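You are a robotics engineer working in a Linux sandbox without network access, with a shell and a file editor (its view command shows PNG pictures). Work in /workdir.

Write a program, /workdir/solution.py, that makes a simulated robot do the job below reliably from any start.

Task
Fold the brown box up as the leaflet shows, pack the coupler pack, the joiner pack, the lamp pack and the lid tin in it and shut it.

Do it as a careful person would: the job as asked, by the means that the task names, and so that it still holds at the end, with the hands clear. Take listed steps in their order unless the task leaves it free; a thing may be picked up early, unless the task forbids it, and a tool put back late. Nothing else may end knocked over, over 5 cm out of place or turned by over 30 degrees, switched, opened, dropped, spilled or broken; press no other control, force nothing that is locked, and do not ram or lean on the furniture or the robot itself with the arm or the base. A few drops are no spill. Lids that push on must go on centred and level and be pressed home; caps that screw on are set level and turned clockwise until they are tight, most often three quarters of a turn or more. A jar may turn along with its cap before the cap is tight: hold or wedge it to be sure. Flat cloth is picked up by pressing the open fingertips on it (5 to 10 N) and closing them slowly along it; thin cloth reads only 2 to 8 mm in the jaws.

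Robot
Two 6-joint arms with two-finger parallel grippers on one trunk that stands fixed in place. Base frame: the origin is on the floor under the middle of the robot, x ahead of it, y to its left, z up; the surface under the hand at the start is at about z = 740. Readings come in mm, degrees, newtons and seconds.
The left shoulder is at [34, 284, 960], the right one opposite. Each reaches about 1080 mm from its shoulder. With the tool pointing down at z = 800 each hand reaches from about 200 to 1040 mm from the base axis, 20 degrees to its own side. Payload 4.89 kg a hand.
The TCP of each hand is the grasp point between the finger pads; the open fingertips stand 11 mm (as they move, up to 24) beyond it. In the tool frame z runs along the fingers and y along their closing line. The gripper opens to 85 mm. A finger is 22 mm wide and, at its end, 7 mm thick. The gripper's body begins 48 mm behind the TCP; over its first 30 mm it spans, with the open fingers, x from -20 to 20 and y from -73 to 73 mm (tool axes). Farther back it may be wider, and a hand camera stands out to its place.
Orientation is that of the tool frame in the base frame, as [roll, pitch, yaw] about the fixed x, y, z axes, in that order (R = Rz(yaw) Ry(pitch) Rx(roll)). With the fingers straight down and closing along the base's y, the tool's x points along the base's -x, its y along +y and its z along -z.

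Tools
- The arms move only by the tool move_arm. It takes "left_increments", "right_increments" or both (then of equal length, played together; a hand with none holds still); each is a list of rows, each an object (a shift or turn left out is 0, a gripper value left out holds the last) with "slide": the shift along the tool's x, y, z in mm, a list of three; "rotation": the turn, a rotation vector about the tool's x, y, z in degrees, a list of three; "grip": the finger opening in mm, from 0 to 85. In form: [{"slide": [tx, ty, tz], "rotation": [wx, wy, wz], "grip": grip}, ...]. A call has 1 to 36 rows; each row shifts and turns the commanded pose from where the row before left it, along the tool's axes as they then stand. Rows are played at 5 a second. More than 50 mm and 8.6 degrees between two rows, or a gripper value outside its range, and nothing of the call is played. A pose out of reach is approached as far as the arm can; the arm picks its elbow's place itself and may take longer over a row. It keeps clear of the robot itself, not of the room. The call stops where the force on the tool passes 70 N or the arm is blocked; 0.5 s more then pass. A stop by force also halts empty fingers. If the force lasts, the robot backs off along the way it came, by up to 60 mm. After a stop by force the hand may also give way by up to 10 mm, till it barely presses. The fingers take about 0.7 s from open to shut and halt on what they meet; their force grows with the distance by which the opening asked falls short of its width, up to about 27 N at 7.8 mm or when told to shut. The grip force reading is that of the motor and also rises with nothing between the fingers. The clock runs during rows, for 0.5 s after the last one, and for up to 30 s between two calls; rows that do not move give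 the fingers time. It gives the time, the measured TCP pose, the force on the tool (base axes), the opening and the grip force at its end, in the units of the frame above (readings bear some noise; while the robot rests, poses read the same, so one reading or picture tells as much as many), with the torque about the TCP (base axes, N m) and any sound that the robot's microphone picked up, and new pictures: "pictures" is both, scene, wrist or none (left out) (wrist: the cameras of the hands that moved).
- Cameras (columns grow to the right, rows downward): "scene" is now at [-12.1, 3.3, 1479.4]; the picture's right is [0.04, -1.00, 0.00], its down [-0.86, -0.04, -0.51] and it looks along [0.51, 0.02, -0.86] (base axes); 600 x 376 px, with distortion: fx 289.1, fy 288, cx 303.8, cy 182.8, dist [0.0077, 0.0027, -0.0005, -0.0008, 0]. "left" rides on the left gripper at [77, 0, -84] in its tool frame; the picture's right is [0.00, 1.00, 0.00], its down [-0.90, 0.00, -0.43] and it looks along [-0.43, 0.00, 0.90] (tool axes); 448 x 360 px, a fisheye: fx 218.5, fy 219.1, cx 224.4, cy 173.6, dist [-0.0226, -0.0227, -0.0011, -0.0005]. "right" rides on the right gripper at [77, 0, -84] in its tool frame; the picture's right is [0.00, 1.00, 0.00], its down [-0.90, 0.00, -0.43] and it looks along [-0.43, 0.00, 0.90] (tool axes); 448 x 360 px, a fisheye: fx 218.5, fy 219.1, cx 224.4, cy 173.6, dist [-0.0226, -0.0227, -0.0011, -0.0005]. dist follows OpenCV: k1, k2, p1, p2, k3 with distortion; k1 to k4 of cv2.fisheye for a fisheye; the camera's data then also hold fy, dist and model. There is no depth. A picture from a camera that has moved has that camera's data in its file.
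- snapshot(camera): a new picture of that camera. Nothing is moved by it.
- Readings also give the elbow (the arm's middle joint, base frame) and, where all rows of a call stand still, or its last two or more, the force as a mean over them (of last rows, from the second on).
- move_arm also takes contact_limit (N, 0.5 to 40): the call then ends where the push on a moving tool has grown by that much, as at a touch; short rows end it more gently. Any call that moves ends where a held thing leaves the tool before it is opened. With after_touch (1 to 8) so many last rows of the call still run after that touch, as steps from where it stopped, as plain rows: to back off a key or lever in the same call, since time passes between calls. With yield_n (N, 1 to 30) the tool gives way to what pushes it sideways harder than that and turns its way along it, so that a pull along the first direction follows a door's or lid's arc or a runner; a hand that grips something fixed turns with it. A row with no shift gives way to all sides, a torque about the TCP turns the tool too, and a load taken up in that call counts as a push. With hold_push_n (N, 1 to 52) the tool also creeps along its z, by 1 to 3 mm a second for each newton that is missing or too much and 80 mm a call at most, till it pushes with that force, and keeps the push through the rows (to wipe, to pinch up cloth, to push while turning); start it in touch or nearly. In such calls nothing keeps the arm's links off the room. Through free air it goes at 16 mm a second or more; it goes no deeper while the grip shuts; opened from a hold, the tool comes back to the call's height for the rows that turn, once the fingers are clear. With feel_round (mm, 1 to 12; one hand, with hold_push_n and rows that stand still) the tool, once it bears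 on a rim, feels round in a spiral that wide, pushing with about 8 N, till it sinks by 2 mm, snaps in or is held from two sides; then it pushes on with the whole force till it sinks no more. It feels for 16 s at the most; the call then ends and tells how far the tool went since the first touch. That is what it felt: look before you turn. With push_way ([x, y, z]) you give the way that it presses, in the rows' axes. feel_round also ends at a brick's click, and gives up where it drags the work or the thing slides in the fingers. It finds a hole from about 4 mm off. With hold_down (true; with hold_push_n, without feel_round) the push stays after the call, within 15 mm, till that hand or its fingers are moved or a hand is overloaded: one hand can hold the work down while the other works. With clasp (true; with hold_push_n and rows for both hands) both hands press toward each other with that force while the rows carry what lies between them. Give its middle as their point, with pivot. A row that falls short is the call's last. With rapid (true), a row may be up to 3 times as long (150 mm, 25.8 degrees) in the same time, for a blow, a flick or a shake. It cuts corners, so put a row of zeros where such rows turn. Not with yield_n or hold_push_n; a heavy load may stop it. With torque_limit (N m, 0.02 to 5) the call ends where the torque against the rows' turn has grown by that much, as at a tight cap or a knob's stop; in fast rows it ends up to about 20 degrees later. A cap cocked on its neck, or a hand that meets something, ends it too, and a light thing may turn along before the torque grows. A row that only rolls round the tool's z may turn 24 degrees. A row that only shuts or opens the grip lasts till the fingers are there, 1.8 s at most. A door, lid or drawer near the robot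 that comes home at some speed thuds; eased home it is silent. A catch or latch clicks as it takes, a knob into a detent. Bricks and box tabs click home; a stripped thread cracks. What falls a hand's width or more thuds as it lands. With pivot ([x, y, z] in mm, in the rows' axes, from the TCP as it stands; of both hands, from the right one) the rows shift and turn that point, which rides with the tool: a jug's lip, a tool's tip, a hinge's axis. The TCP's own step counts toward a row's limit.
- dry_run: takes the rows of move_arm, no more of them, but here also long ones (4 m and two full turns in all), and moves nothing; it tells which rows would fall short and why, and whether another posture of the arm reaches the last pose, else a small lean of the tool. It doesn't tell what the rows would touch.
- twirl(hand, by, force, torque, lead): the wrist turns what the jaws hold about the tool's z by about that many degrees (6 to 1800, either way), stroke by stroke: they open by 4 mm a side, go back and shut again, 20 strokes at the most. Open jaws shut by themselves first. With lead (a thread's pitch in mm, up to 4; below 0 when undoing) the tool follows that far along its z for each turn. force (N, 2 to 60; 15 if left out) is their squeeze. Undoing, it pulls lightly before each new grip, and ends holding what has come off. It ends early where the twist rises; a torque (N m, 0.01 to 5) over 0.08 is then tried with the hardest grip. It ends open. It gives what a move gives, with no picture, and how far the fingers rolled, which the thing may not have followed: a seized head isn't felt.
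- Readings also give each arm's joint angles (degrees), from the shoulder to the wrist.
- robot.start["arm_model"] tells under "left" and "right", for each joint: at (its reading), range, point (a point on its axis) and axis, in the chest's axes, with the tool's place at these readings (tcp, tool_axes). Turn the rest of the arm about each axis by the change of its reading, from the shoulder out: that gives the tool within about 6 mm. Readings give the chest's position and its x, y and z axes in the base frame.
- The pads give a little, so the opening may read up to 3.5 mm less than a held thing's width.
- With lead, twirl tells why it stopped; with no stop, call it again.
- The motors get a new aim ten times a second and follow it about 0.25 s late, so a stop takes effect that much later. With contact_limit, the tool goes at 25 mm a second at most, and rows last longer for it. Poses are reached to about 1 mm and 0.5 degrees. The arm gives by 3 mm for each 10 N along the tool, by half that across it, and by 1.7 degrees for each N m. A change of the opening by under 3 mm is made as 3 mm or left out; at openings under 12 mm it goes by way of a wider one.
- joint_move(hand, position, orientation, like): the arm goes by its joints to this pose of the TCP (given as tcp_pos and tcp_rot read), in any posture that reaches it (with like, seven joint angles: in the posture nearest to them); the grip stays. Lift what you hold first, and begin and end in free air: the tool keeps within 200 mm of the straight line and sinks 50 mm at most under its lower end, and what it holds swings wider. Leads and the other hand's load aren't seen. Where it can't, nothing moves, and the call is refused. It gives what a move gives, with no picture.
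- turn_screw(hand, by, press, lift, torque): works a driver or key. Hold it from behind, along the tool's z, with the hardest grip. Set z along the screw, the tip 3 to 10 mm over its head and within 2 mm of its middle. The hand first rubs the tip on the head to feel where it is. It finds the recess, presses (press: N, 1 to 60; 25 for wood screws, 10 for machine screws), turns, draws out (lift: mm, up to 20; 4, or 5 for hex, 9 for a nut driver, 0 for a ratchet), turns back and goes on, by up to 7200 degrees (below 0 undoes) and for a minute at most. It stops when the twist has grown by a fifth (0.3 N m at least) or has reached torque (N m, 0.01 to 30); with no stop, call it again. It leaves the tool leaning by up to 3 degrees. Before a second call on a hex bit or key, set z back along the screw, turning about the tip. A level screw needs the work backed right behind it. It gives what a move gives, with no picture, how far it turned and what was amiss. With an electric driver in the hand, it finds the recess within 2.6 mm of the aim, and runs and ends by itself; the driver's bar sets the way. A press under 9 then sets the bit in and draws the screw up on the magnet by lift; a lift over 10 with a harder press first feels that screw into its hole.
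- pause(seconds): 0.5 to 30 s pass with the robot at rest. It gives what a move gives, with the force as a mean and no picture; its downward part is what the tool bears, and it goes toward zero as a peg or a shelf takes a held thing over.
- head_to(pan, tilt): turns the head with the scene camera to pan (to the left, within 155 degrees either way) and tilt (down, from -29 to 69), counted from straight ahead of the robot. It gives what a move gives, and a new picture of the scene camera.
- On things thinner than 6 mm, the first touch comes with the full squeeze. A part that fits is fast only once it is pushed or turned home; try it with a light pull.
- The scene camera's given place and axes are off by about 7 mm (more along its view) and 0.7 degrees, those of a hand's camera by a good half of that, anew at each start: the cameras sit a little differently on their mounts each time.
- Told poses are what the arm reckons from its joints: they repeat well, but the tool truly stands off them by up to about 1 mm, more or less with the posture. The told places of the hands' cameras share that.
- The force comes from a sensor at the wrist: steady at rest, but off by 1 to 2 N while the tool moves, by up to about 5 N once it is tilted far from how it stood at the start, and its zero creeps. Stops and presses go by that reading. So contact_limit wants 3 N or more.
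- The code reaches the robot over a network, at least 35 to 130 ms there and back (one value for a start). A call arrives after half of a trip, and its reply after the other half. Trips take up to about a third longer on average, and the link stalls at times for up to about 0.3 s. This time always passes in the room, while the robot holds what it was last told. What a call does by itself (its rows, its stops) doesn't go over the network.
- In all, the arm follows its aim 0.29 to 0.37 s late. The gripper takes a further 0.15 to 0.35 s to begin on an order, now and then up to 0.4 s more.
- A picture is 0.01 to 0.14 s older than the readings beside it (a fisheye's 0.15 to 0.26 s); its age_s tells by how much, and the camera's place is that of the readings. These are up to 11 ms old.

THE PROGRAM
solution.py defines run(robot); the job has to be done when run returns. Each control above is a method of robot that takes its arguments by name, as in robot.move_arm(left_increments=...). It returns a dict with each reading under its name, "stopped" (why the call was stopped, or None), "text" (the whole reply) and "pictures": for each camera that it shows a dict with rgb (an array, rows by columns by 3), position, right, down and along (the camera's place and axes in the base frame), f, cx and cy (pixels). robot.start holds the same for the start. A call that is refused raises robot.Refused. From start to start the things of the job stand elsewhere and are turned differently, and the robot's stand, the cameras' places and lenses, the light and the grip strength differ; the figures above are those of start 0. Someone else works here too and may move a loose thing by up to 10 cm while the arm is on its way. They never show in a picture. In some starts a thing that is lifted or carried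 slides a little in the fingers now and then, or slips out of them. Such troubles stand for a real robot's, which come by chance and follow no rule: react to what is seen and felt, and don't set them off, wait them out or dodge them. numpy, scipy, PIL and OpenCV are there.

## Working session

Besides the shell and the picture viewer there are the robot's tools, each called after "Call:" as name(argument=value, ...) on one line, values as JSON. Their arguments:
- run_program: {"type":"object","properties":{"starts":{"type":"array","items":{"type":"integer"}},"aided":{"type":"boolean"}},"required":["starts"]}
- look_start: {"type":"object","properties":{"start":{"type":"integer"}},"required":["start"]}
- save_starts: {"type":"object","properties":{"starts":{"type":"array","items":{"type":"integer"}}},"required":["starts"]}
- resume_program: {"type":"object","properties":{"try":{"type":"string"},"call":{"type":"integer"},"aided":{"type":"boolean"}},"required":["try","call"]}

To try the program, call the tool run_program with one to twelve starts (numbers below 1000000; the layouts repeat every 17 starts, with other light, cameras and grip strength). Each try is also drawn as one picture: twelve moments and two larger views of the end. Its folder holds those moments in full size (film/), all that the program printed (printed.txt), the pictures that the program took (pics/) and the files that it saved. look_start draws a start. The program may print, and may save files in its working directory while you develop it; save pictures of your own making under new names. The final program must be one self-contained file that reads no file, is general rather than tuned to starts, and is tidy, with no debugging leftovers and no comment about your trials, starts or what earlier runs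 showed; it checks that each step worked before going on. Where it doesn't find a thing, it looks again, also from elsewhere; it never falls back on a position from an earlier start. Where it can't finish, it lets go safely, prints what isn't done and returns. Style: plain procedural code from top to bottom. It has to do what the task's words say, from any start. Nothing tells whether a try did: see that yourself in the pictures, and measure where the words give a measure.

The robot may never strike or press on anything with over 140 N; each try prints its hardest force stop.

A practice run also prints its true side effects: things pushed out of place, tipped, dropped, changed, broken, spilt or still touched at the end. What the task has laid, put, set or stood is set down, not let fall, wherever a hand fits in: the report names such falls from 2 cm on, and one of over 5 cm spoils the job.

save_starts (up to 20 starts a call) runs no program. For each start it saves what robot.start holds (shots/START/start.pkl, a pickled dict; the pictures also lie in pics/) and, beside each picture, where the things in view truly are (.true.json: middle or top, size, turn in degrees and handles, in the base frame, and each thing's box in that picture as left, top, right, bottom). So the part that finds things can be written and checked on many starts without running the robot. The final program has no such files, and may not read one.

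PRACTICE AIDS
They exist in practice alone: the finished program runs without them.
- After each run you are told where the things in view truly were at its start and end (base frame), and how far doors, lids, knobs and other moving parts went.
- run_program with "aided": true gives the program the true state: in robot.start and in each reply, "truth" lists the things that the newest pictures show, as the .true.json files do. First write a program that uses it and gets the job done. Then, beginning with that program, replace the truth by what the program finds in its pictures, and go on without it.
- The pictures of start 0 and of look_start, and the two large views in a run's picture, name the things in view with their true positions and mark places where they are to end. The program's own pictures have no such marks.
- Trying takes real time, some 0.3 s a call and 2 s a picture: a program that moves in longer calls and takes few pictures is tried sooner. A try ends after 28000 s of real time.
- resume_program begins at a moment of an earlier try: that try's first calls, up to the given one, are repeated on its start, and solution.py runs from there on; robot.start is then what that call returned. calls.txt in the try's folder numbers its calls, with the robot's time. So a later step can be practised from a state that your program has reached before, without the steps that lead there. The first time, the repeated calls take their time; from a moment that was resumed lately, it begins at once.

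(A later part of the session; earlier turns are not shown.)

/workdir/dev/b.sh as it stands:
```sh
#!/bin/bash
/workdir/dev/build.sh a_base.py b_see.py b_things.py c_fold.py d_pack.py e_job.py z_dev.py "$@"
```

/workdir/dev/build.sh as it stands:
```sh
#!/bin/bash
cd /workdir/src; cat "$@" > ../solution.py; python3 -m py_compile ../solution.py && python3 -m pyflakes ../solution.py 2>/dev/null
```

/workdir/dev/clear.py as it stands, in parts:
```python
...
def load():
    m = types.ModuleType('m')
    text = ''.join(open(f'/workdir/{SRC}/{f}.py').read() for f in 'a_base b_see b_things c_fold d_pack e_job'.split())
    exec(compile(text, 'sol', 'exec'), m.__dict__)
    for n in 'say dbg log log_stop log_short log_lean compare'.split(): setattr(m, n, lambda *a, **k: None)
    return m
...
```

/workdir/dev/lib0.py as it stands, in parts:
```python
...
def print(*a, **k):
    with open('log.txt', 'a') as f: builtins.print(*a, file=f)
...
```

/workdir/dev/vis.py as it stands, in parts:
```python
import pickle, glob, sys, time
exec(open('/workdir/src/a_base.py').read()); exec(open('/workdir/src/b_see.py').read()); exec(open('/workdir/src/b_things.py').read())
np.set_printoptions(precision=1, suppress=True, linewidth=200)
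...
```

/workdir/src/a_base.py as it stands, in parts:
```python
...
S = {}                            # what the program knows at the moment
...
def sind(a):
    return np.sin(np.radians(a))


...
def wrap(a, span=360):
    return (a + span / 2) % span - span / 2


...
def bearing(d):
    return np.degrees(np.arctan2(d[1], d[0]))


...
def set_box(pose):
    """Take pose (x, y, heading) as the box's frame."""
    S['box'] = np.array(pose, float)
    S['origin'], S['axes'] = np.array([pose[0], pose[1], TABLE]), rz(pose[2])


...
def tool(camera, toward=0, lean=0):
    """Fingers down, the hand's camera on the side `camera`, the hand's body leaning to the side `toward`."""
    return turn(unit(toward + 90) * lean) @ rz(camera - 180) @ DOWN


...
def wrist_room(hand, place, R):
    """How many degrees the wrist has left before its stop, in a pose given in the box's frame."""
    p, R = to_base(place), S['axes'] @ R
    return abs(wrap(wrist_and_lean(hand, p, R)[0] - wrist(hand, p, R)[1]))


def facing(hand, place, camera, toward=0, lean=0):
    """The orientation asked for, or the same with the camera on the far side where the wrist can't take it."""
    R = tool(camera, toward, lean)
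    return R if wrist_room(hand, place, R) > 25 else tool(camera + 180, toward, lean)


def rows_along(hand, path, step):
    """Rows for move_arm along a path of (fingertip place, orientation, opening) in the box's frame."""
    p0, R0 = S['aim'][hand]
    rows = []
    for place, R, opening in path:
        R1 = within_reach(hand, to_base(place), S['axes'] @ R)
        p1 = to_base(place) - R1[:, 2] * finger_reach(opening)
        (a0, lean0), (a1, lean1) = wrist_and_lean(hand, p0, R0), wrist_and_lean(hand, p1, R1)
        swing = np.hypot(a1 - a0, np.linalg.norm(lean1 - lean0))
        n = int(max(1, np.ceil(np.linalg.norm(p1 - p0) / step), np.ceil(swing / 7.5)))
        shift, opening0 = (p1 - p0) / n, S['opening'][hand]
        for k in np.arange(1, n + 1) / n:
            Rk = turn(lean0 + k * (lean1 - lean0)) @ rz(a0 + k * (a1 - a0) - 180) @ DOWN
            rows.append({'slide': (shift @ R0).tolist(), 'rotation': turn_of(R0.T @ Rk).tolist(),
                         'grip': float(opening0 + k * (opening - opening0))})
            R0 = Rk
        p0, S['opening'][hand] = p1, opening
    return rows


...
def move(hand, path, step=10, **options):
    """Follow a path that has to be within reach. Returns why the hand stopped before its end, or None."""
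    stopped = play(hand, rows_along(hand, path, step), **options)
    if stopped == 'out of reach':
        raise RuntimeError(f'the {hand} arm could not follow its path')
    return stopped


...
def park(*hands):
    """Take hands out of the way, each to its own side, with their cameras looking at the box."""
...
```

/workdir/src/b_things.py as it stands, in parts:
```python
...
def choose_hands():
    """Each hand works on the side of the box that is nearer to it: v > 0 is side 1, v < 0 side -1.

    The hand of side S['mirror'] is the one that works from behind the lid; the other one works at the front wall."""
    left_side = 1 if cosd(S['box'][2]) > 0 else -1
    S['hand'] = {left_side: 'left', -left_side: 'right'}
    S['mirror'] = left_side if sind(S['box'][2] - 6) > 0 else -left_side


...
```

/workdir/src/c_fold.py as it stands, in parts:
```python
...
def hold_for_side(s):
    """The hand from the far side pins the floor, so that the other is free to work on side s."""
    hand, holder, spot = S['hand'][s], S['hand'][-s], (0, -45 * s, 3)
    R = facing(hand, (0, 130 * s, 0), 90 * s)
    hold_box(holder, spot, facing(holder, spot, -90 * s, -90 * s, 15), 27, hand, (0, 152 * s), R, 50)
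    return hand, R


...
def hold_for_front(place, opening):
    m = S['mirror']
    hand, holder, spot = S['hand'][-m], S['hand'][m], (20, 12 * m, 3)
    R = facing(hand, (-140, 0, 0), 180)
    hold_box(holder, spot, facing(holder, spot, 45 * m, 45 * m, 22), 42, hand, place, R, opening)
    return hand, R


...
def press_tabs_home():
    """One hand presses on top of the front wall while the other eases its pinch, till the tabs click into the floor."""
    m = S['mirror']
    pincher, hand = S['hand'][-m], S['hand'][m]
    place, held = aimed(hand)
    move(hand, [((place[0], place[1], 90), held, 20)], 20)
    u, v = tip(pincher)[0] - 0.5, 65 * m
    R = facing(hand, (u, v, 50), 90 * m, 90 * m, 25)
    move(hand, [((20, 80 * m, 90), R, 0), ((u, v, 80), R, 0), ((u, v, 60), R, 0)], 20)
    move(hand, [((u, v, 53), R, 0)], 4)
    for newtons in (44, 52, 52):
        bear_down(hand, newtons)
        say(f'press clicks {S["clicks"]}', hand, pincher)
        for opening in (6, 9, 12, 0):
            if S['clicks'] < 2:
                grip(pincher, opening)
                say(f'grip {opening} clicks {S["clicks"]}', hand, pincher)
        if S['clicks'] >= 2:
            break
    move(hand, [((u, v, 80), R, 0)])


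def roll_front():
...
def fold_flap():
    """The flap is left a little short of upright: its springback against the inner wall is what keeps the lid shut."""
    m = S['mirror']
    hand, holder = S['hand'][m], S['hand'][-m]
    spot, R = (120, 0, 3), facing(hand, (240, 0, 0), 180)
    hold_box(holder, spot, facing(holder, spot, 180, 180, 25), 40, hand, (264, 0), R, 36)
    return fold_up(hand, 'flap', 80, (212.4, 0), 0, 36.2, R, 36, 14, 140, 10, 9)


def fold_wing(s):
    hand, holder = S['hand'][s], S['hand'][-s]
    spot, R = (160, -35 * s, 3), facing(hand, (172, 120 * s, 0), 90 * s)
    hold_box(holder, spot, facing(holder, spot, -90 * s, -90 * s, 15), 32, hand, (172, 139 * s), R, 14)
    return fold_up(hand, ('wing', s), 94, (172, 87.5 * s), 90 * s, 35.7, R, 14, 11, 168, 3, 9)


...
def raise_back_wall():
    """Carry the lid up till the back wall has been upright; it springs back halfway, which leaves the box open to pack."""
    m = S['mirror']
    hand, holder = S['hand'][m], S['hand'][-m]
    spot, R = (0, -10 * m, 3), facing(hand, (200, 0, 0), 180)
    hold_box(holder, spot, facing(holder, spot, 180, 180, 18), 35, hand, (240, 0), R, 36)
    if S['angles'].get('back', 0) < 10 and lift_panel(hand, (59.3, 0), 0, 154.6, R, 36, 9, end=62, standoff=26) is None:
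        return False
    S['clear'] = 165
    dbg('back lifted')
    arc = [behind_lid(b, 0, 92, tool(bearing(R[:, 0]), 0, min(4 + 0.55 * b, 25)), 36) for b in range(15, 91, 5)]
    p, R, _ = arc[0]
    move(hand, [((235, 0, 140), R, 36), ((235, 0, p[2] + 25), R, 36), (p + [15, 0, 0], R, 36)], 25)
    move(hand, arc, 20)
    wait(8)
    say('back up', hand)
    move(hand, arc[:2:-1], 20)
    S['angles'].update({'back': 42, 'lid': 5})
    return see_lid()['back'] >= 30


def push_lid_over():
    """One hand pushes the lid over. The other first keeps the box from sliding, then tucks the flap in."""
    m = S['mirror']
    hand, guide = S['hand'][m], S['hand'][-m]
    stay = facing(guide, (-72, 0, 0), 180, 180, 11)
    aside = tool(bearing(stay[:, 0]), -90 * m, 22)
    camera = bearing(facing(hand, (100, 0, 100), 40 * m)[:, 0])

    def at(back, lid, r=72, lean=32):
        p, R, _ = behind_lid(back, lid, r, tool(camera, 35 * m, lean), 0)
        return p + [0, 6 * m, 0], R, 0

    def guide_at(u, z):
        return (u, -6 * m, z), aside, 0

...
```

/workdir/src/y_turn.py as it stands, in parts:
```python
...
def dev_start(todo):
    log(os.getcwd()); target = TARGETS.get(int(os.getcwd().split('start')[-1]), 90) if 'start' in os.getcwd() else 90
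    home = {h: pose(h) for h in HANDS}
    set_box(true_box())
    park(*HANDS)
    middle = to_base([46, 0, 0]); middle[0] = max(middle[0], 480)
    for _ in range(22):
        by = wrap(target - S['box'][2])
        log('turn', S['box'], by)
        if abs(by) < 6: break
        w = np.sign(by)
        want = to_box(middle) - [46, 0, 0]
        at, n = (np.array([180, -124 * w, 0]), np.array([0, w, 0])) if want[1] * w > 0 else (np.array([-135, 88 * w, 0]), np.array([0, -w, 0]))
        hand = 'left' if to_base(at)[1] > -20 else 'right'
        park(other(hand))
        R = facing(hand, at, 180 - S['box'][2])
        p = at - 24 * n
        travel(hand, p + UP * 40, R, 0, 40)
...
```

```bash
cd /workdir && python3 - <<'E'
import pickle,numpy as np
s=pickle.load(open('shots/0/start.pkl','rb'))
for h in ('left','right'):
    m=s['arm_model'][h]
    js=m['joints'] if isinstance(m,dict) and 'joints' in m else m
    print(h,[ (j['at'],j['range']) for j in js] if isinstance(js,list) else js)
E
for d in runs/064_start*; do grep -A12 "fold the flap" $d/log.txt | grep -m1 overfolded | cut -c1-80; done; for k in 204 207 213 230 212; do echo "# $k $(grep -m1 TURNED runs/070_start$k/log.txt)"; grep -A40 "roll the inner" runs/070_start$k/log.txt | grep -E "press clicks|grip|!!|~~|lean" | head -6 | cut -c1-170; done; echo known; grep -E "press clicks" runs/064_start3[478]/log.txt | cut -c1-170
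```

```text
left {'at': [10.85, 3.1, 0.0, 102.82, 105.92, 89.99, 10.87], 'range': [[-170.0, 170.0], [-95.0, 112.0], [0.0, 0.0], [2.0, 164.0], [-66.0, 273.0], [-170.0, 170.0], [-175.0, 175.0]], 'point': [[60.0, 420.0, 0.0], [34.0, 284.5, 0.0], [34.0, 284.5, 0.0], [81.3, 408.8, 424.4], [451.5, 337.8, 316.8], [427.6, 213.1, 316.8], [525.8, 194.2, 216.8]], 'axis': [[0.0, 0.0, -1.0], [0.1883, 0.9821, 0.0], [0.0, 0.0, 0.0], [0.1883, 0.9821, 0.0], [-0.1883, -0.9821, 0.0], [0.9821, -0.1883, -0.0002], [0.0002, 0.0001, 1.0]], 'slides': [False, False, False, False, False, False, False], 'tcp': [525.7, 194.2, 74.7], 'tool_axes': [[-1.0, -0.0002, 0.0002], [-0.0002, 1.0, -0.0001], [-0.0002, -0.0001, -1.0]]}
right {'at': [-10.53, -7.46, 0.0, 111.26, 103.83, 90.0, -10.54], 'range': [[-170.0, 170.0], [-95.0, 112.0], [0.0, 0.0], [2.0, 164.0], [-66.0, 273.0], [-170.0, 170.0], [-175.0, 175.0]], 'point': [[60.0, -420.0, 0.0], [85.2, -284.3, 0.0], [85.2, -284.3, 0.0], [7.0, -403.0, 421.4], [381.3, -472.6, 327.9], [404.5, -347.7, 327.9], [502.9, -366.0, 228.0]], 'axis': [[0.0, 0.0, 1.0], [0.1827, 0.9832, 0.0], [0.0, 0.0, 0.0], [0.1827, 0.9832, 0.0], [-0.1827, -0.9832, 0.0], [-0.9832, 0.1827, -0.0006], [0.0006, -0.0001, -1.0]], 'slides': [False, False, False, False, False, False, False], 'tcp': [503.0, -366.0, 85.9], 'tool_axes': [[-1.0, -0.0003, -0.0006], [-0.0003, 1.0, -0.0001], [0.0006, -0.0001, -1.0]]}
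[460] overfolded | r [204.1  -0.5  20.9] F[ 3.  -0.4  1.7] w36 
[472] overfolded | r [202.7  -0.4  20.7] F[ 2.1 -2.2  2.3] w36 
[479] overfolded | l [205.    0.3  21.6] F[4.7 0.3 1.7] w36 
[518] overfolded | r [205.   -0.2  21.6] F[ 4.9 -0.6  1.6] w36 
[467] overfolded | l [202.6  -0.3  22. ] F[ 5.2 -0.3  3.4] w36 
[476] overfolded | r [205.   -0.8  21.9] F[ 5.9 -1.4  3. ] w36 
[459] overfolded | l [204.9   0.4  22. ] F[ 4.3 -0.3  2. ] w36 
[486] overfolded | l [205.8  -0.6  21.8] F[3.3 0.8 3.9] w36 
[451] overfolded | r [203.6  -0.7  21.9] F[4.3 0.9 2.9] w36 
[486] overfolded | l [203.3   0.3  21.8] F[ 4.6 -0.5  1.9] w36 
[456] overfolded | r [204.2   0.5  22.2] F[ 6.5 -0.4  4.3] w36 
[449] overfolded | r [204.4   2.1  22.2] F[5.6 1.7 2.4] w37 
# 204 TURNED [478. -87.  71.]
[486] !! | l [20.5 14.7 54.4] F[ 0.5  0.3 -0.6] w20 STOP stopped in row 3 (left hand): the held thing left the tool; the commanded pose is now the measured one
[513] !! | r [-46.7 -15.2  37.1] F[ 1.8 -0.   0.7] w26 STOP stopped in row 3 (right hand): the held thing left the tool; the commanded pose is now the measured one
[518] !! | r [-52.2 -15.5  24.3] F[1.4 2.2 2.3] w15 STOP stopped in row 1 (right hand): the held thing left the tool; the commanded pose is now the measured one
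[523] !! | l [18.8 12.4 45.8] F[ 0.7  0.4 -0.9] w20 STOP stopped in row 4 (left hand): the held thing left the tool; the commanded pose is now the measured one
[529] press clicks 0 | l [-59.   65.4  53.7] F[ 4.7  9.9 41.5] w0 | r [-57.5 -16.1  21.2] F[-1.6 -2.4 -1.2] w9 
[530] grip 6 clicks 0 | l [-59.   65.2  53.6] F[ 4.   9.4 44.2] w0 | r [-57.5 -16.3  21.2] F[-1.6 -3.3 -1.3] w9 
# 207 TURNED [538. -98. -89.]
[561] !! | r [ 20.8 -15.3  49. ] F[ 0.2 -0.4  0.6] w10 STOP stopped in row 3 (right hand): the held thing left the tool; the commanded pose is now the measured one
[586] !! | l [-48.2  14.6  35.9] F[ 1.2 -1.   1.3] w35 STOP stopped in row 3 (left hand): the held thing left the tool; the commanded pose is now the measured one
[597] !! | r [ 18.8 -13.1  47. ] F[0.1 0.3 0.5] w20 STOP stopped in row 4 (right hand): the held thing left the tool; the commanded pose is now the measured one
[603] press clicks 0 | r [-59.2 -65.4  53.4] F[ 2.6 -5.1 41.6] w0 | l [-57.5  15.4  20.8] F[-1.6  2.4 -0.6] w9 
[604] grip 6 clicks 0 | r [-61.  -64.4  51.9] F[-2.7 -2.8 41.1] w0 | l [-57.2  15.4  20.9] F[-0.2  2.6 -0.5] w9 
[606] grip 9 clicks 0 | r [-61.1 -64.2  51.7] F[-2.8 -2.4 43. ] w0 | l [-57.   15.   21.2] F[ 1.2 -1.3  0.5] w10 
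# 213 TURNED [508.  43.  86.]
[475] !! | l [20.2 15.1 48.6] F[-0.8 -0.7 -1.6] w20 STOP stopped in row 3 (left hand): the held thing left the tool; the commanded pose is now the measured one
[518] press clicks 0 | l [-58.7  64.6  54.1] F[ 2.   5.6 42.8] w0 | r [-57.2 -16.5  22. ] F[ 1.6  0.4 18.6] w9 
[521] grip 6 clicks 0 | l [-58.6  64.4  53.7] F[ 1.2  5.5 42.3] w0 | r [-57.3 -16.6  22.1] F[ 0.1 -2.9  0.9] w9 
[523] grip 9 clicks 2 | l [-58.7  64.3  52.4] F[ 1.2  5.9 42.8] w0 | r [-57.5 -16.6  21.8] F[-1.2 -0.5  0.6] w10 
[598] !! | r [117.8   0.6  46.8] F[ 1.3 -0.3 -0.4] w20 STOP stopped in row 3 (right hand): the held thing left the tool; the commanded pose is now the measured one
[663] !! | r [160.9 -33.5  42.4] F[ 0.2 -0.3  0.5] w20 STOP stopped in row 3 (right hand): the held thing left the tool; the commanded pose is now the measured one
# 230 TURNED [526.  66. 103.]
[513] !! | l [ 21.2 -10.4  55.3] F[-0.5 -0.3 -0.4] w20 STOP stopped in row 3 (left hand): the held thing left the tool; the commanded pose is now the measured one
[541] !! | r [-48.   14.9  36.3] F[0.8 1.3 2. ] w26 STOP stopped in row 3 (right hand): the held thing left the tool; the commanded pose is now the measured one
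[553] !! | l [ 19.9 -11.9  42.3] F[-0.4  0.5  0.7] w20 STOP stopped in row 3 (left hand): the held thing left the tool; the commanded pose is now the measured one
[559] press clicks 0 | l [-61.  -66.6  52. ] F[-3.6  4.5 38.5] w0 | r [-57.2  13.5  21. ] F[ 0.  -2.7  0. ] w9 
[561] grip 6 clicks 0 | l [-63.6 -67.3  48.2] F[-10.8   4.3  43.5] w0 | r [-57.   13.7  21.1] F[ 1.5 -3.1 -0.4] w9 
[563] grip 9 clicks 0 | l [-63.4 -67.4  48.1] F[-10.5   3.8  43.1] w0 | r [-57.1  14.1  20.9] F[ 3.4 -0.  -0.4] w9 
# 212 TURNED [525. -53. 252.]
[498] !! | r [18.9 11.7 44.2] F[-0.6  0.4  0. ] w20 STOP stopped in row 3 (right hand): the held thing left the tool; the commanded pose is now the measured one
[525] !! | l [-49.2 -15.3  35.5] F[ 0.7 -0.2  1.7] w28 STOP stopped in row 3 (left hand): the held thing left the tool; the commanded pose is now the measured one
[535] !! | r [17.7 13.2 38. ] F[-0.7  0.6 -0.1] w20 STOP stopped in row 3 (right hand): the held thing left the tool; the commanded pose is now the measured one
[541] press clicks 0 | r [-59.   64.9  53.9] F[ 3.3 -8.2 38.8] w0 | l [-58.  -14.8  18.7] F[-0.7  2.  -0.4] w10 
[542] grip 6 clicks 0 | r [-59.2  65.2  52.8] F[ 3.4 -9.2 42.1] w0 | l [-58.2 -14.6  18.7] F[-0.9  2.9 -0.1] w10 
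[544] grip 9 clicks 2 | r [-60.1  65.7  52.4] F[ 1.9 -7.1 43.4] w0 | l [-58.3 -14.8  18.7] F[-1.1 -0.6 -0.2] w10 
known
runs/064_start34/log.txt:[402] press clicks 0 | r [-55.5 -64.1  54.2] F[-5.8  0.3 41.4] w0 | l [-55.8  14.6  18.8] F[ 2.7 -0.8 -0.8] w9 
runs/064_start37/log.txt:[405] press clicks 0 | r [-56.  -65.2  53.7] F[-6.8  1.  41.2] w0 | l [-56.   14.6  21.9] F[3.6 1.2 0.2] w9 
runs/064_start38/log.txt:[414] press clicks 0 | l [-57.9  64.6  53.7] F[-2.7  5.5 43.7] w0 | r [-56.9 -16.3  20.1] F[ 1.7 -2.2 -1. ] w9 
```

```bash
cd /workdir && cp -r src old/src_066 && python3 - <<'E'
def sub(f, pairs):
    s = open(f).read()
    for a, b in pairs:
        assert s.count(a) == 1, (a, s.count(a))
        s = s.replace(a, b)
    open(f, 'w').write(s)
sub('src/a_base.py', [('''def rows_along(hand, path, step):''', '''def leaning(hand, place, toward, lean):
    """The hand leaning to one side with its camera on that side, or as near to that as the wrist allows."""
    choices = [tool(toward + by, toward + by, lean) for by in (0, 10, -10, 20, -20, 30, -30, 40, -40)]
    return max(choices, key=lambda R: min(wrist_room(hand, place, R), 25))


def rows_along(hand, path, step):''')])
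sub('src/c_fold.py', [
 ("facing(holder, spot, -90 * s, -90 * s, 15), 27", "leaning(holder, spot, -90 * s, 15), 27"),
 ("facing(holder, spot, 45 * m, 45 * m, 22)", "leaning(holder, spot, 45 * m, 22)"),
 ("facing(holder, spot, 180, 180, 25)", "leaning(holder, spot, 180, 25)"),
 ("facing(holder, spot, -90 * s, -90 * s, 15), 32", "leaning(holder, spot, -90 * s, 15), 32"),
 ("facing(holder, spot, 180, 180, 18)", "leaning(holder, spot, 180, 18)"),
 ("    move(hand, [((u, v, 80), R, 0)])\n", "    move(hand, [((u, v, 80), R, 0)])\n    park(hand)\n"),
 ("""    stay = facing(guide, (-72, 0, 0), 180, 180, 11)
    aside = tool(bearing(stay[:, 0]), -90 * m, 22)
""", """    stay, aside = tool(180, 180, 11), tool(180, -90 * m, 22)
"""),
])
sub('src/b_things.py', [("left_side if sind(S['box'][2] - 6) > 0 else", "left_side if wrap(S['box'][2]) > 6 else")])
E
python3 - <<'E'
import sys; sys.argv=['x']; sys.path.insert(0,'/workdir/dev')
import clear, numpy as np
m=clear.load(); m.set_box((0,0,0))
R=m.tool(180,180,11); print(m.bearing(R[:,0]))
for p in clear.KNOWN:
    m.set_box(p); m.choose_hands(); S=m.S; k=S['mirror']; H=S['hand']
    rooms=[m.wrist_room(H[-s],(0,-45*s,3),m.tool(-90*s,-90*s,15)) for s in (1,-1)]+[m.wrist_room(H[k],(20,12*k,3),m.tool(45*k,45*k,22)),m.wrist_room(H[-k],(120,0,3),m.tool(180,180,25))]+[m.wrist_room(H[-s],(160,-35*s,3),m.tool(-90*s,-90*s,15)) for s in (1,-1)]+[m.wrist_room(H[-k],(0,0,3),m.tool(180,180,18)),m.wrist_room(H[-k],(-72,0,0),m.tool(180,180,11)),m.wrist_room(H[-k],(-72,0,54),m.tool(180,-90*k,22))]
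    print(p,np.round(rooms).astype(int))
E
OMP_NUM_THREADS=1 python3 dev/clear.py 2>&1 | cut -c1-300
```

```text
-180.0
(433, -70, 4) [101 126  58 137  99 118 130 127 138]
(463, -20, -152) [147  82 129  64 165  80  56  53  51]
(372, 27, 20) [ 99 137  87 160  98 124 156 153 167]
(464, -110, -2) [101 121  58 142  99 115 136 133 144]
(634, -9, 49) [ 58 162 111 156  64 149 153 151 146]
(393, -2, 5) [110 122  65 139 106 114 132 128 140]
(373, 15, 8) [110 125  77 149 106 116 143 140 154]
(412, -111, 2) [ 98 128  56 135  97 120 128 125 135]
(454, -80, -13) [118 107  71 154 111 104 150 148 159]
(493, 78, 32) [ 86 138  89 175  87 126 174 174 177]
(409, 80, 14) [108 121  74 152 105 112 148 145 157]
(487, 105, 5) [116 105  70 154 111 102 149 146 160]
(623, -49, 56) [ 49 174 122 147  57 160 142 139 136]
(467, -121, -55) [162  68 107 167 142  73 165 164 157]
(404, 4, 4) [112 119  66 141 107 112 134 130 143]
(380, 3, -9) [127 107  79 152 118 103 147 143 158]
(422, 21, 29) [ 87 146  94 172  88 131 171 170 178]
(4, 'sweep_ear<fold_ears') known 48 body-body; n<12: 4 n<0: 4 [(-10, (635, 46, -84), 'cam-body'), (-10, (635, -46, 84), 'cam-body')] [-84, 84]
(5, 'lift_panel<crease_front') known 51 body-body; n<12: 2 n<0: 0 [(4, (526, 100, -180), 'cam-body'), (4, (686, 0, -180), 'cam-body')] [-180]
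(5, 'overfold<crease_front') known 58 body-body; n<12: 2 n<0: 0 [(0, (526, 100, -180), 'cam-body'), (0, (686, 0, -180), 'cam-body')] [-180]
(6, 'grip<press_tabs_home') known 46 body-link; n<12: 10 n<0: 10 [(-12, (466, 144, -72), 'cam-body'), (-12, (466, -144, 72), 'cam-body')] [-84, -72, 72, 84]
(6, 'park<press_tabs_home') known 36 finger-body; n<12: 10 n<0: 10 [(-24, (635, 46, -84), 'finger-cam'), (-24, (635, -46, 84), 'finger-cam')] [-84, -72, 72, 84]
(6, 'press_tabs_home<roll_front') known 26 finger-body; n<12: 10 n<0: 10 [(-18, (425, -46, 84), 'link-cam'), (-18, (626, 44, -72), 'link-cam')] [-84, -72, 72, 84]
(7, 'overfold<fold_up') known -9 cam-body; n<12: 96 n<0: 96 [(-12, (686, 0, -180), 'cam-body'), (-12, (526, 100, -180), 'cam-body')] [-180]
(8, 'overfold<fold_up') known 59 body-body; n<12: 8 n<0: 4 [(-1, (435, 46, -96), 'cam-body'), (-1, (435, -46, 96), 'cam-body')] [-108, -96, 96, 108]
```

```bash
cd /workdir && python3 - <<'E'
s=open('src/c_fold.py').read()
a="    move(hand, [((u, v, 80), R, 0)])\n    park(hand)\n"
assert s.count(a)==1
s=s.replace(a,"    move(hand, [((u, v, 70), R, 0)])\n    move(hand, [((20, 80 * m, 90), R, 0)], 20)\n    park(hand)\n")
open('src/c_fold.py','w').write(s)
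E
OMP_NUM_THREADS=1 python3 dev/clear.py 2>&1 | grep "^(6" | cut -c1-300; grep -B3 -A6 -n "over the limit\|81 N\|passed" runs/070_start207/log.txt | cut -c1-220 | head -30; grep -n "!!" runs/070_start207/log.txt | grep -v "held thing" | cut -c1-250;  grep -n "!!" runs/070_start205/log.txt | grep -v "held thing" | cut -c1-250
```

```text
(6, 'grip<press_tabs_home') known 46 body-link; n<12: 10 n<0: 10 [(-12, (466, 144, -72), 'cam-body'), (-12, (466, -144, 72), 'cam-body')] [-84, -72, 72, 84]
(6, 'press_tabs_home<roll_front') known 26 finger-body; n<12: 10 n<0: 10 [(-18, (425, -46, 84), 'link-cam'), (-18, (626, 44, -72), 'link-cam')] [-84, -72, 72, 84]
1-/workdir/runs/070_start207
2-turn [ 464. -111.   -2.] -88.0
3-turn [ 470. -145.  -12.] -78.0
4:[35] !! | r [-152.9   -1.3    2.6] F[ 0.2 -2.   2.5] w0 STOP stopped in row 16 (right hand): the force on the tool passed its limit at 70 N (the readings are from after th
5-turn [ 475. -120.  -19.] -71.0
6-turn [488. -87. -28.] -62.0
7-turn [ 482. -114.  -38.] -52.0
8-turn [518. -76. -50.] -40.0
9-turn [501. -98. -61.] -29.0
10-turn [527. -82. -67.] -23.0
--
120-[622] grip 9 clicks 0 | r [-63.5 -63.8  45.6] F[-10.1  -2.9  50.5] w0 | l [-56.1  14.8  20.9] F[ 0.8  0.2 -1. ] w10 
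121-[623] grip 12 clicks 0 | r [-63.4 -63.7  45.5] F[-9.1 -2.6 50.3] w0 | l [-56.1  15.2  21.4] F[-0.5 -0.2 -1.2] w13 
122-[624] grip 0 clicks 2 | r [-63.2 -63.6  45.5] F[-9.4 -2.7 50.2] w0 | l [-55.7  14.7  20.6] F[ 3.5 -1.3 -1. ] w10 
123:[632] !! | l [-66.7  19.6  97.8] F[ 0.9  1.8 -3.9] w37 STOP stopped in row 3 (left hand): the force on the tool passed its limit at 81 N (the readings are from after the 
124-    find d25 0.83 moved [ 2.9 -0.7  0.6] err [ 1.2 -0.8  0.1]  FW=90 RBE=88 WT=78
125-    folds front top inner ('side', 1) ('side', -1) [57 38 41 37 42 41 38]
126-[644] === fold the flap up 
127-    find d26 0.79 moved [ 2.1  0.4 -0.4] err [ 0.9  1.3 -0.3]  LBE=88 LS=89 RBE=88 RS=89 WT=78
128-[656] hold | l [120.9  -0.2   6.9] F[-4.3 -5.5 36. ] w21 
129-    rival 0.58 0.58 [-0.5 -0.1  0.3]
4:[35] !! | r [-152.9   -1.3    2.6] F[ 0.2 -2.   2.5] w0 STOP stopped in row 16 (right hand): the force on the tool passed its limit at 70 N (the readings are from after th
123:[632] !! | l [-66.7  19.6  97.8] F[ 0.9  1.8 -3.9] w37 STOP stopped in row 3 (left hand): the force on the tool passed its limit at 81 N (the readings are from after the 
132:[734] !! | r [172.5 134.3   0.5] F[-0.4 -0.4  1.6] w14 STOP stopped in row 2 (right hand): the force on the tool passed its limit at 70 N (the readings are from after the
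```

```bash
cd /workdir && sed -i 's/^TARGETS = .*/TARGETS = {204: 80, 205: 176, 207: 274, 208: 86, 212: 284, 213: 84, 214: 180, 215: 185, 216: 184, 222: 180, 230: 97}/; s/if abs(by) < 6: break/if abs(by) < 4: break/' src/y_turn.py && dev/b.sh y_turn.py && tail -3 solution.py
```

```text
(no output)
```

Call:
run_program(starts=[204,205,207,208,212,213,214,215,216,222,230], aided=true)

```text
start 204: the program ran to its end; ended at 1119 s after 645 calls; force stops 0; side effects: none; picture: runs/071_start204/film.png
truly, at the start (base frame, mm): brown box middle [433.0, -70.0, 741.0], turned -86.0 degrees; coupler pack middle [382.0, 185.0, 749.0], turned -80.0 degrees; brown box inside top [435.0, -70.0, 743.0], turned -86.0 degrees; joiner pack middle [504.0, 131.0, 749.0], turned 135.0 degrees; lamp pack middle [571.0, -254.0, 749.0], turned -46.0 degrees; lid tin middle [400.0, -284.0, 749.0], turned 128.0 degrees; brown box left back ear middle [506.0, 49.0, 741.0], turned to 0.0 degrees (shut 90.0, open 0.0); brown box left lid wing middle [587.0, 44.0, 741.0], turned to 0.0 degrees (shut 90.0, open 0.0); brown box left side middle [426.0, 44.0, 741.0], turned to 0.0 degrees (shut 90.0, open 0.0); brown box right back ear middle [522.0, -178.0, 741.0], turned to 0.0 degrees (shut 90.0, open 0.0); brown box right lid wing middle [601.0, -162.0, 741.0], turned to 0.0 degrees (shut 90.0, open 0.0); brown box right side middle [441.0, -184.0, 741.0], turned to 0.0 degrees (shut 90.0, open 0.0); brown box left front ear middle [341.0, 38.0, 741.0], turned to -0.0 degrees (shut 90.0, open 0.0); brown box back wall middle [515.0, -64.0, 741.0], turned to -0.0 degrees (shut 90.0, open 0.0); brown box lid middle [591.0, -59.0, 741.0], turned to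 -0.0 degrees (shut 90.0, open 0.0); folded red t-shirt middle [390.0, -487.0, 771.0], turned 1.0 degrees
truly, at the end (base frame, mm): folded red t-shirt middle [390.0, -487.0, 771.0], turned 1.0 degrees; folded red t-shirt middle [397.0, -477.0, 750.0], turned -1.0 degrees; brown box wall top middle [484.0, -135.0, 787.0], turned to 86.4 degrees (shut 90.0, open 0.0); brown box front wall middle [484.0, -138.0, 764.0], turned to 89.3 degrees (shut 90.0, open 0.0); brown box inner wall middle [485.0, -131.0, 765.0], turned to 92.6 degrees (shut 90.0, open 0.0); brown box back wall middle [509.0, -21.0, 764.0], turned to 87.3 degrees (shut 90.0, open 0.0); brown box lid flap middle [486.0, -127.0, 767.0], turned to 86.0 degrees (shut 90.0, open 0.0); brown box lid middle [497.0, -73.0, 786.0], turned to 93.5 degrees (shut 90.0, open 0.0); brown box left lid wing middle [413.0, -57.0, 769.0], turned to 93.0 degrees (shut 90.0, open 0.0); brown box left side middle [406.0, -61.0, 764.0], turned to 89.6 degrees (shut 90.0, open 0.0); brown box right side middle [586.0, -99.0, 764.0], turned to 89.6 degrees (shut 90.0, open 0.0); red t-shirt middle [784.0, -600.0, 743.0], its own corners (two of the hem, then the upper outer ends) [[524.0, -417.0, 742.0], [525.0, -782.0, 745.0], [911.0, -874.0, 745.0], [911.0, -325.0, 743.0]], the middle of its top edge [1008.0, -600.0, 742.0], 100% lying open; box leaflet middle [837.0, -37.0, 873.0], turned -77.0 degrees
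truly, parts that move: brown box left back ear turns from 90 (shut) to 0 (open) degrees: 0 at the start, -0.4 to 153.4 on the way, 89.4 at the end; brown box left lid wing turns from 90 (shut) to 0 (open) degrees: 0 at the start, 0 to 162.9 on the way, 93 at the end; brown box left side turns from 90 (shut) to 0 (open) degrees: 0 at the start, 0 to 134.3 on the way, 89.6 at the end; brown box right back ear turns from 90 (shut) to 0 (open) degrees: 0 at the start, -4.2 to 153.7 on the way, 89.4 at the end; brown box right lid wing turns from 90 (shut) to 0 (open) degrees: 0 at the start, -0.1 to 167.5 on the way, 95.8 at the end; brown box right side turns from 90 (shut) to 0 (open) degrees: 0 at the start, 0 to 136.5 on the way, 89.6 at the end; brown box left front ear turns from 90 (shut) to 0 (open) degrees: -0 at the start, -0.4 to 152.9 on the way, 89.6 at the end; brown box back wall turns from 90 (shut) to 0 (open) degrees: -0 at the start, -0.7 to 90.6 on the way, 87.3 at the end
Trouble while trying to fold the first two ears in: the left arm could not follow its path
The box is folded, packed and shut.

start 205: the program ran to its end; ended at 1034 s after 600 calls; force stops 0; side effects: none; picture: runs/071_start205/film.png
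truly, at the start (base frame, mm): brown box middle [463.0, -20.0, 741.0], turned 118.0 degrees; coupler pack middle [286.0, 218.0, 749.0], turned 138.0 degrees; brown box inside top [462.0, -20.0, 743.0], turned 118.0 degrees; joiner pack middle [288.0, 105.0, 749.0], turned -80.0 degrees; lamp pack middle [556.0, -216.0, 749.0], turned -88.0 degrees; lid tin middle [251.0, -219.0, 749.0], turned -34.0 degrees; box leaflet middle [784.0, 63.0, 873.0], turned -92.0 degrees; red t-shirt middle [734.0, -550.0, 743.0], its own corners (two of the hem, then the upper outer ends) [[474.0, -368.0, 742.0], [474.0, -732.0, 745.0], [861.0, -824.0, 745.0], [861.0, -276.0, 743.0]], the middle of its top edge [958.0, -550.0, 742.0], 100% lying open; brown box inner wall middle [580.0, 44.0, 741.0], turned to 0.0 degrees (shut 90.0, open 0.0); brown box wall top middle [558.0, 32.0, 741.0], turned to -0.0 degrees (shut 90.0, open 0.0); brown box right front ear middle [483.0, 121.0, 741.0], turned to -0.0 degrees (shut 90.0, open 0.0); brown box front wall middle [535.0, 19.0, 741.0], turned to -0.0 degrees (shut 90.0, open 0.0); folded red t-shirt middle [340.0, -437.0, 771.0], turned 1.0 degrees; brown box left side middle [518.0, -120.0, 741.0], turned to 0.0 degrees (shut 90.0, open 0.0); folded red t-shirt middle [347.0, -428.0, 750.0], turned -1.0 degrees; brown box right side middle [409.0, 81.0, 741.0], turned to 0.0 degrees (shut 90.0, open 0.0)
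truly, at the end (base frame, mm): folded red t-shirt middle [340.0, -437.0, 771.0], turned 1.0 degrees; folded red t-shirt middle [347.0, -428.0, 750.0], turned -1.0 degrees; brown box left side middle [497.0, -144.0, 764.0], turned to 89.6 degrees (shut 90.0, open 0.0); brown box right side middle [504.0, 39.0, 764.0], turned to 89.6 degrees (shut 90.0, open 0.0); brown box lid middle [493.0, -52.0, 786.0], turned to 93.3 degrees (shut 90.0, open 0.0); brown box wall top middle [556.0, -55.0, 787.0], turned to 77.0 degrees (shut 90.0, open 0.0); brown box back wall middle [440.0, -50.0, 764.0], turned to 87.2 degrees (shut 90.0, open 0.0); brown box inner wall middle [553.0, -55.0, 766.0], turned to 101.8 degrees (shut 90.0, open 0.0); brown box front wall middle [560.0, -55.0, 764.0], turned to 89.5 degrees (shut 90.0, open 0.0); box leaflet middle [784.0, 63.0, 873.0], turned -92.0 degrees; red t-shirt middle [734.0, -550.0, 743.0], its own corners (two of the hem, then the upper outer ends) [[474.0, -368.0, 742.0], [474.0, -732.0, 745.0], [861.0, -824.0, 745.0], [861.0, -276.0, 743.0]], the middle of its top edge [958.0, -550.0, 742.0], 100% lying open
truly, parts that move: brown box inner wall turns from 90 (shut) to 0 (open) degrees: 0 at the start, 0 to 142.2 on the way, 101.8 at the end; brown box wall top turns from 90 (shut) to 0 (open) degrees: -0 at the start, -0 to 79.6 on the way, 77 at the end; brown box right front ear turns from 90 (shut) to 0 (open) degrees: -0 at the start, -2.1 to 154.8 on the way, 89.6 at the end; brown box front wall turns from 90 (shut) to 0 (open) degrees: -0 at the start, -0.3 to 90.6 on the way, 89.5 at the end; brown box left side turns from 90 (shut) to 0 (open) degrees: 0 at the start, 0 to 136.1 on the way, 89.6 at the end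; brown box right side turns from 90 (shut) to 0 (open) degrees: 0 at the start, 0 to 135.4 on the way, 89.6 at the end; brown box right back ear turns from 90 (shut) to 0 (open) degrees: 0 at the start, -2 to 156.7 on the way, 89.4 at the end; brown box right lid wing turns from 90 (shut) to 0 (open) degrees: 0 at the start, 0 to 166.6 on the way, 95.2 at the end
The box is folded, packed and shut.

start 207: the program ran to its end; ended at 1213 s after 687 calls; force stops 1, the hardest at 70 N; side effects: none; picture: runs/071_start207/film.png
truly, at the start (base frame, mm): brown box middle [464.0, -111.0, 741.0], turned -92.0 degrees; coupler pack middle [397.0, 133.0, 749.0], turned 31.0 degrees; brown box inside top [465.0, -111.0, 743.0], turned -92.0 degrees; joiner pack middle [591.0, 88.0, 749.0], turned -120.0 degrees; lamp pack middle [437.0, -316.0, 749.0], turned 30.0 degrees; lid tin middle [353.0, -331.0, 749.0], turned -14.0 degrees; brown box left lid wing middle [627.0, -12.0, 741.0], turned to 0.0 degrees (shut 90.0, open 0.0); brown box left back ear middle [548.0, 1.0, 741.0], turned to 0.0 degrees (shut 90.0, open 0.0); brown box right side middle [461.0, -225.0, 741.0], turned to 0.0 degrees (shut 90.0, open 0.0); brown box right back ear middle [542.0, -227.0, 741.0], turned to 0.0 degrees (shut 90.0, open 0.0); brown box lid middle [622.0, -115.0, 741.0], turned to -0.0 degrees (shut 90.0, open 0.0); brown box left side middle [467.0, 4.0, 741.0], turned to 0.0 degrees (shut 90.0, open 0.0); brown box lid flap middle [694.0, -117.0, 741.0], turned to 0.0 degrees (shut 90.0, open 0.0); folded red t-shirt middle [440.0, -537.0, 771.0], turned 1.0 degrees; brown box back wall middle [545.0, -113.0, 741.0], turned to -0.0 degrees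 (shut 90.0, open 0.0); brown box right front ear middle [376.0, -222.0, 741.0], turned to -0.0 degrees (shut 90.0, open 0.0)
truly, at the end (base frame, mm): folded red t-shirt middle [440.0, -537.0, 771.0], turned 1.0 degrees; folded red t-shirt middle [447.0, -528.0, 750.0], turned -1.0 degrees; brown box wall top middle [531.0, -53.0, 787.0], turned to 80.5 degrees (shut 90.0, open 0.0); brown box front wall middle [531.0, -50.0, 764.0], turned to 89.4 degrees (shut 90.0, open 0.0); brown box inner wall middle [531.0, -57.0, 765.0], turned to 98.5 degrees (shut 90.0, open 0.0); brown box back wall middle [541.0, -169.0, 764.0], turned to 87.3 degrees (shut 90.0, open 0.0); brown box lid flap middle [532.0, -61.0, 767.0], turned to 86.1 degrees (shut 90.0, open 0.0); brown box lid middle [536.0, -116.0, 786.0], turned to 93.5 degrees (shut 90.0, open 0.0); brown box right lid wing middle [450.0, -121.0, 769.0], turned to 94.0 degrees (shut 90.0, open 0.0); brown box right side middle [444.0, -117.0, 764.0], turned to 89.6 degrees (shut 90.0, open 0.0); brown box left side middle [627.0, -101.0, 764.0], turned to 89.6 degrees (shut 90.0, open 0.0)
truly, parts that move: brown box left lid wing turns from 90 (shut) to 0 (open) degrees: 0 at the start, -0.1 to 166.1 on the way, 95.1 at the end; brown box left back ear turns from 90 (shut) to 0 (open) degrees: 0 at the start, -2.8 to 153.6 on the way, 89.4 at the end; brown box right side turns from 90 (shut) to 0 (open) degrees: 0 at the start, 0 to 134.8 on the way, 89.6 at the end; brown box right back ear turns from 90 (shut) to 0 (open) degrees: 0 at the start, -1 to 154.9 on the way, 89.4 at the end; brown box lid turns from 90 (shut) to 0 (open) degrees: -0 at the start, -0.1 to 93.6 on the way, 93.5 at the end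; brown box left side turns from 90 (shut) to 0 (open) degrees: 0 at the start, 0 to 135.8 on the way, 89.6 at the end; brown box lid flap turns from 90 (shut) to 0 (open) degrees: 0 at the start, 0 to 134.2 on the way, 86.1 at the end; brown box back wall turns from 90 (shut) to 0 (open) degrees: -0 at the start, -0.6 to 90.6 on the way, 87.3 at the end
The box is folded, packed and shut.

start 208: the program ran to its end; ended at 1058 s after 576 calls; force stops 0; side effects: none; picture: runs/071_start208/film.png
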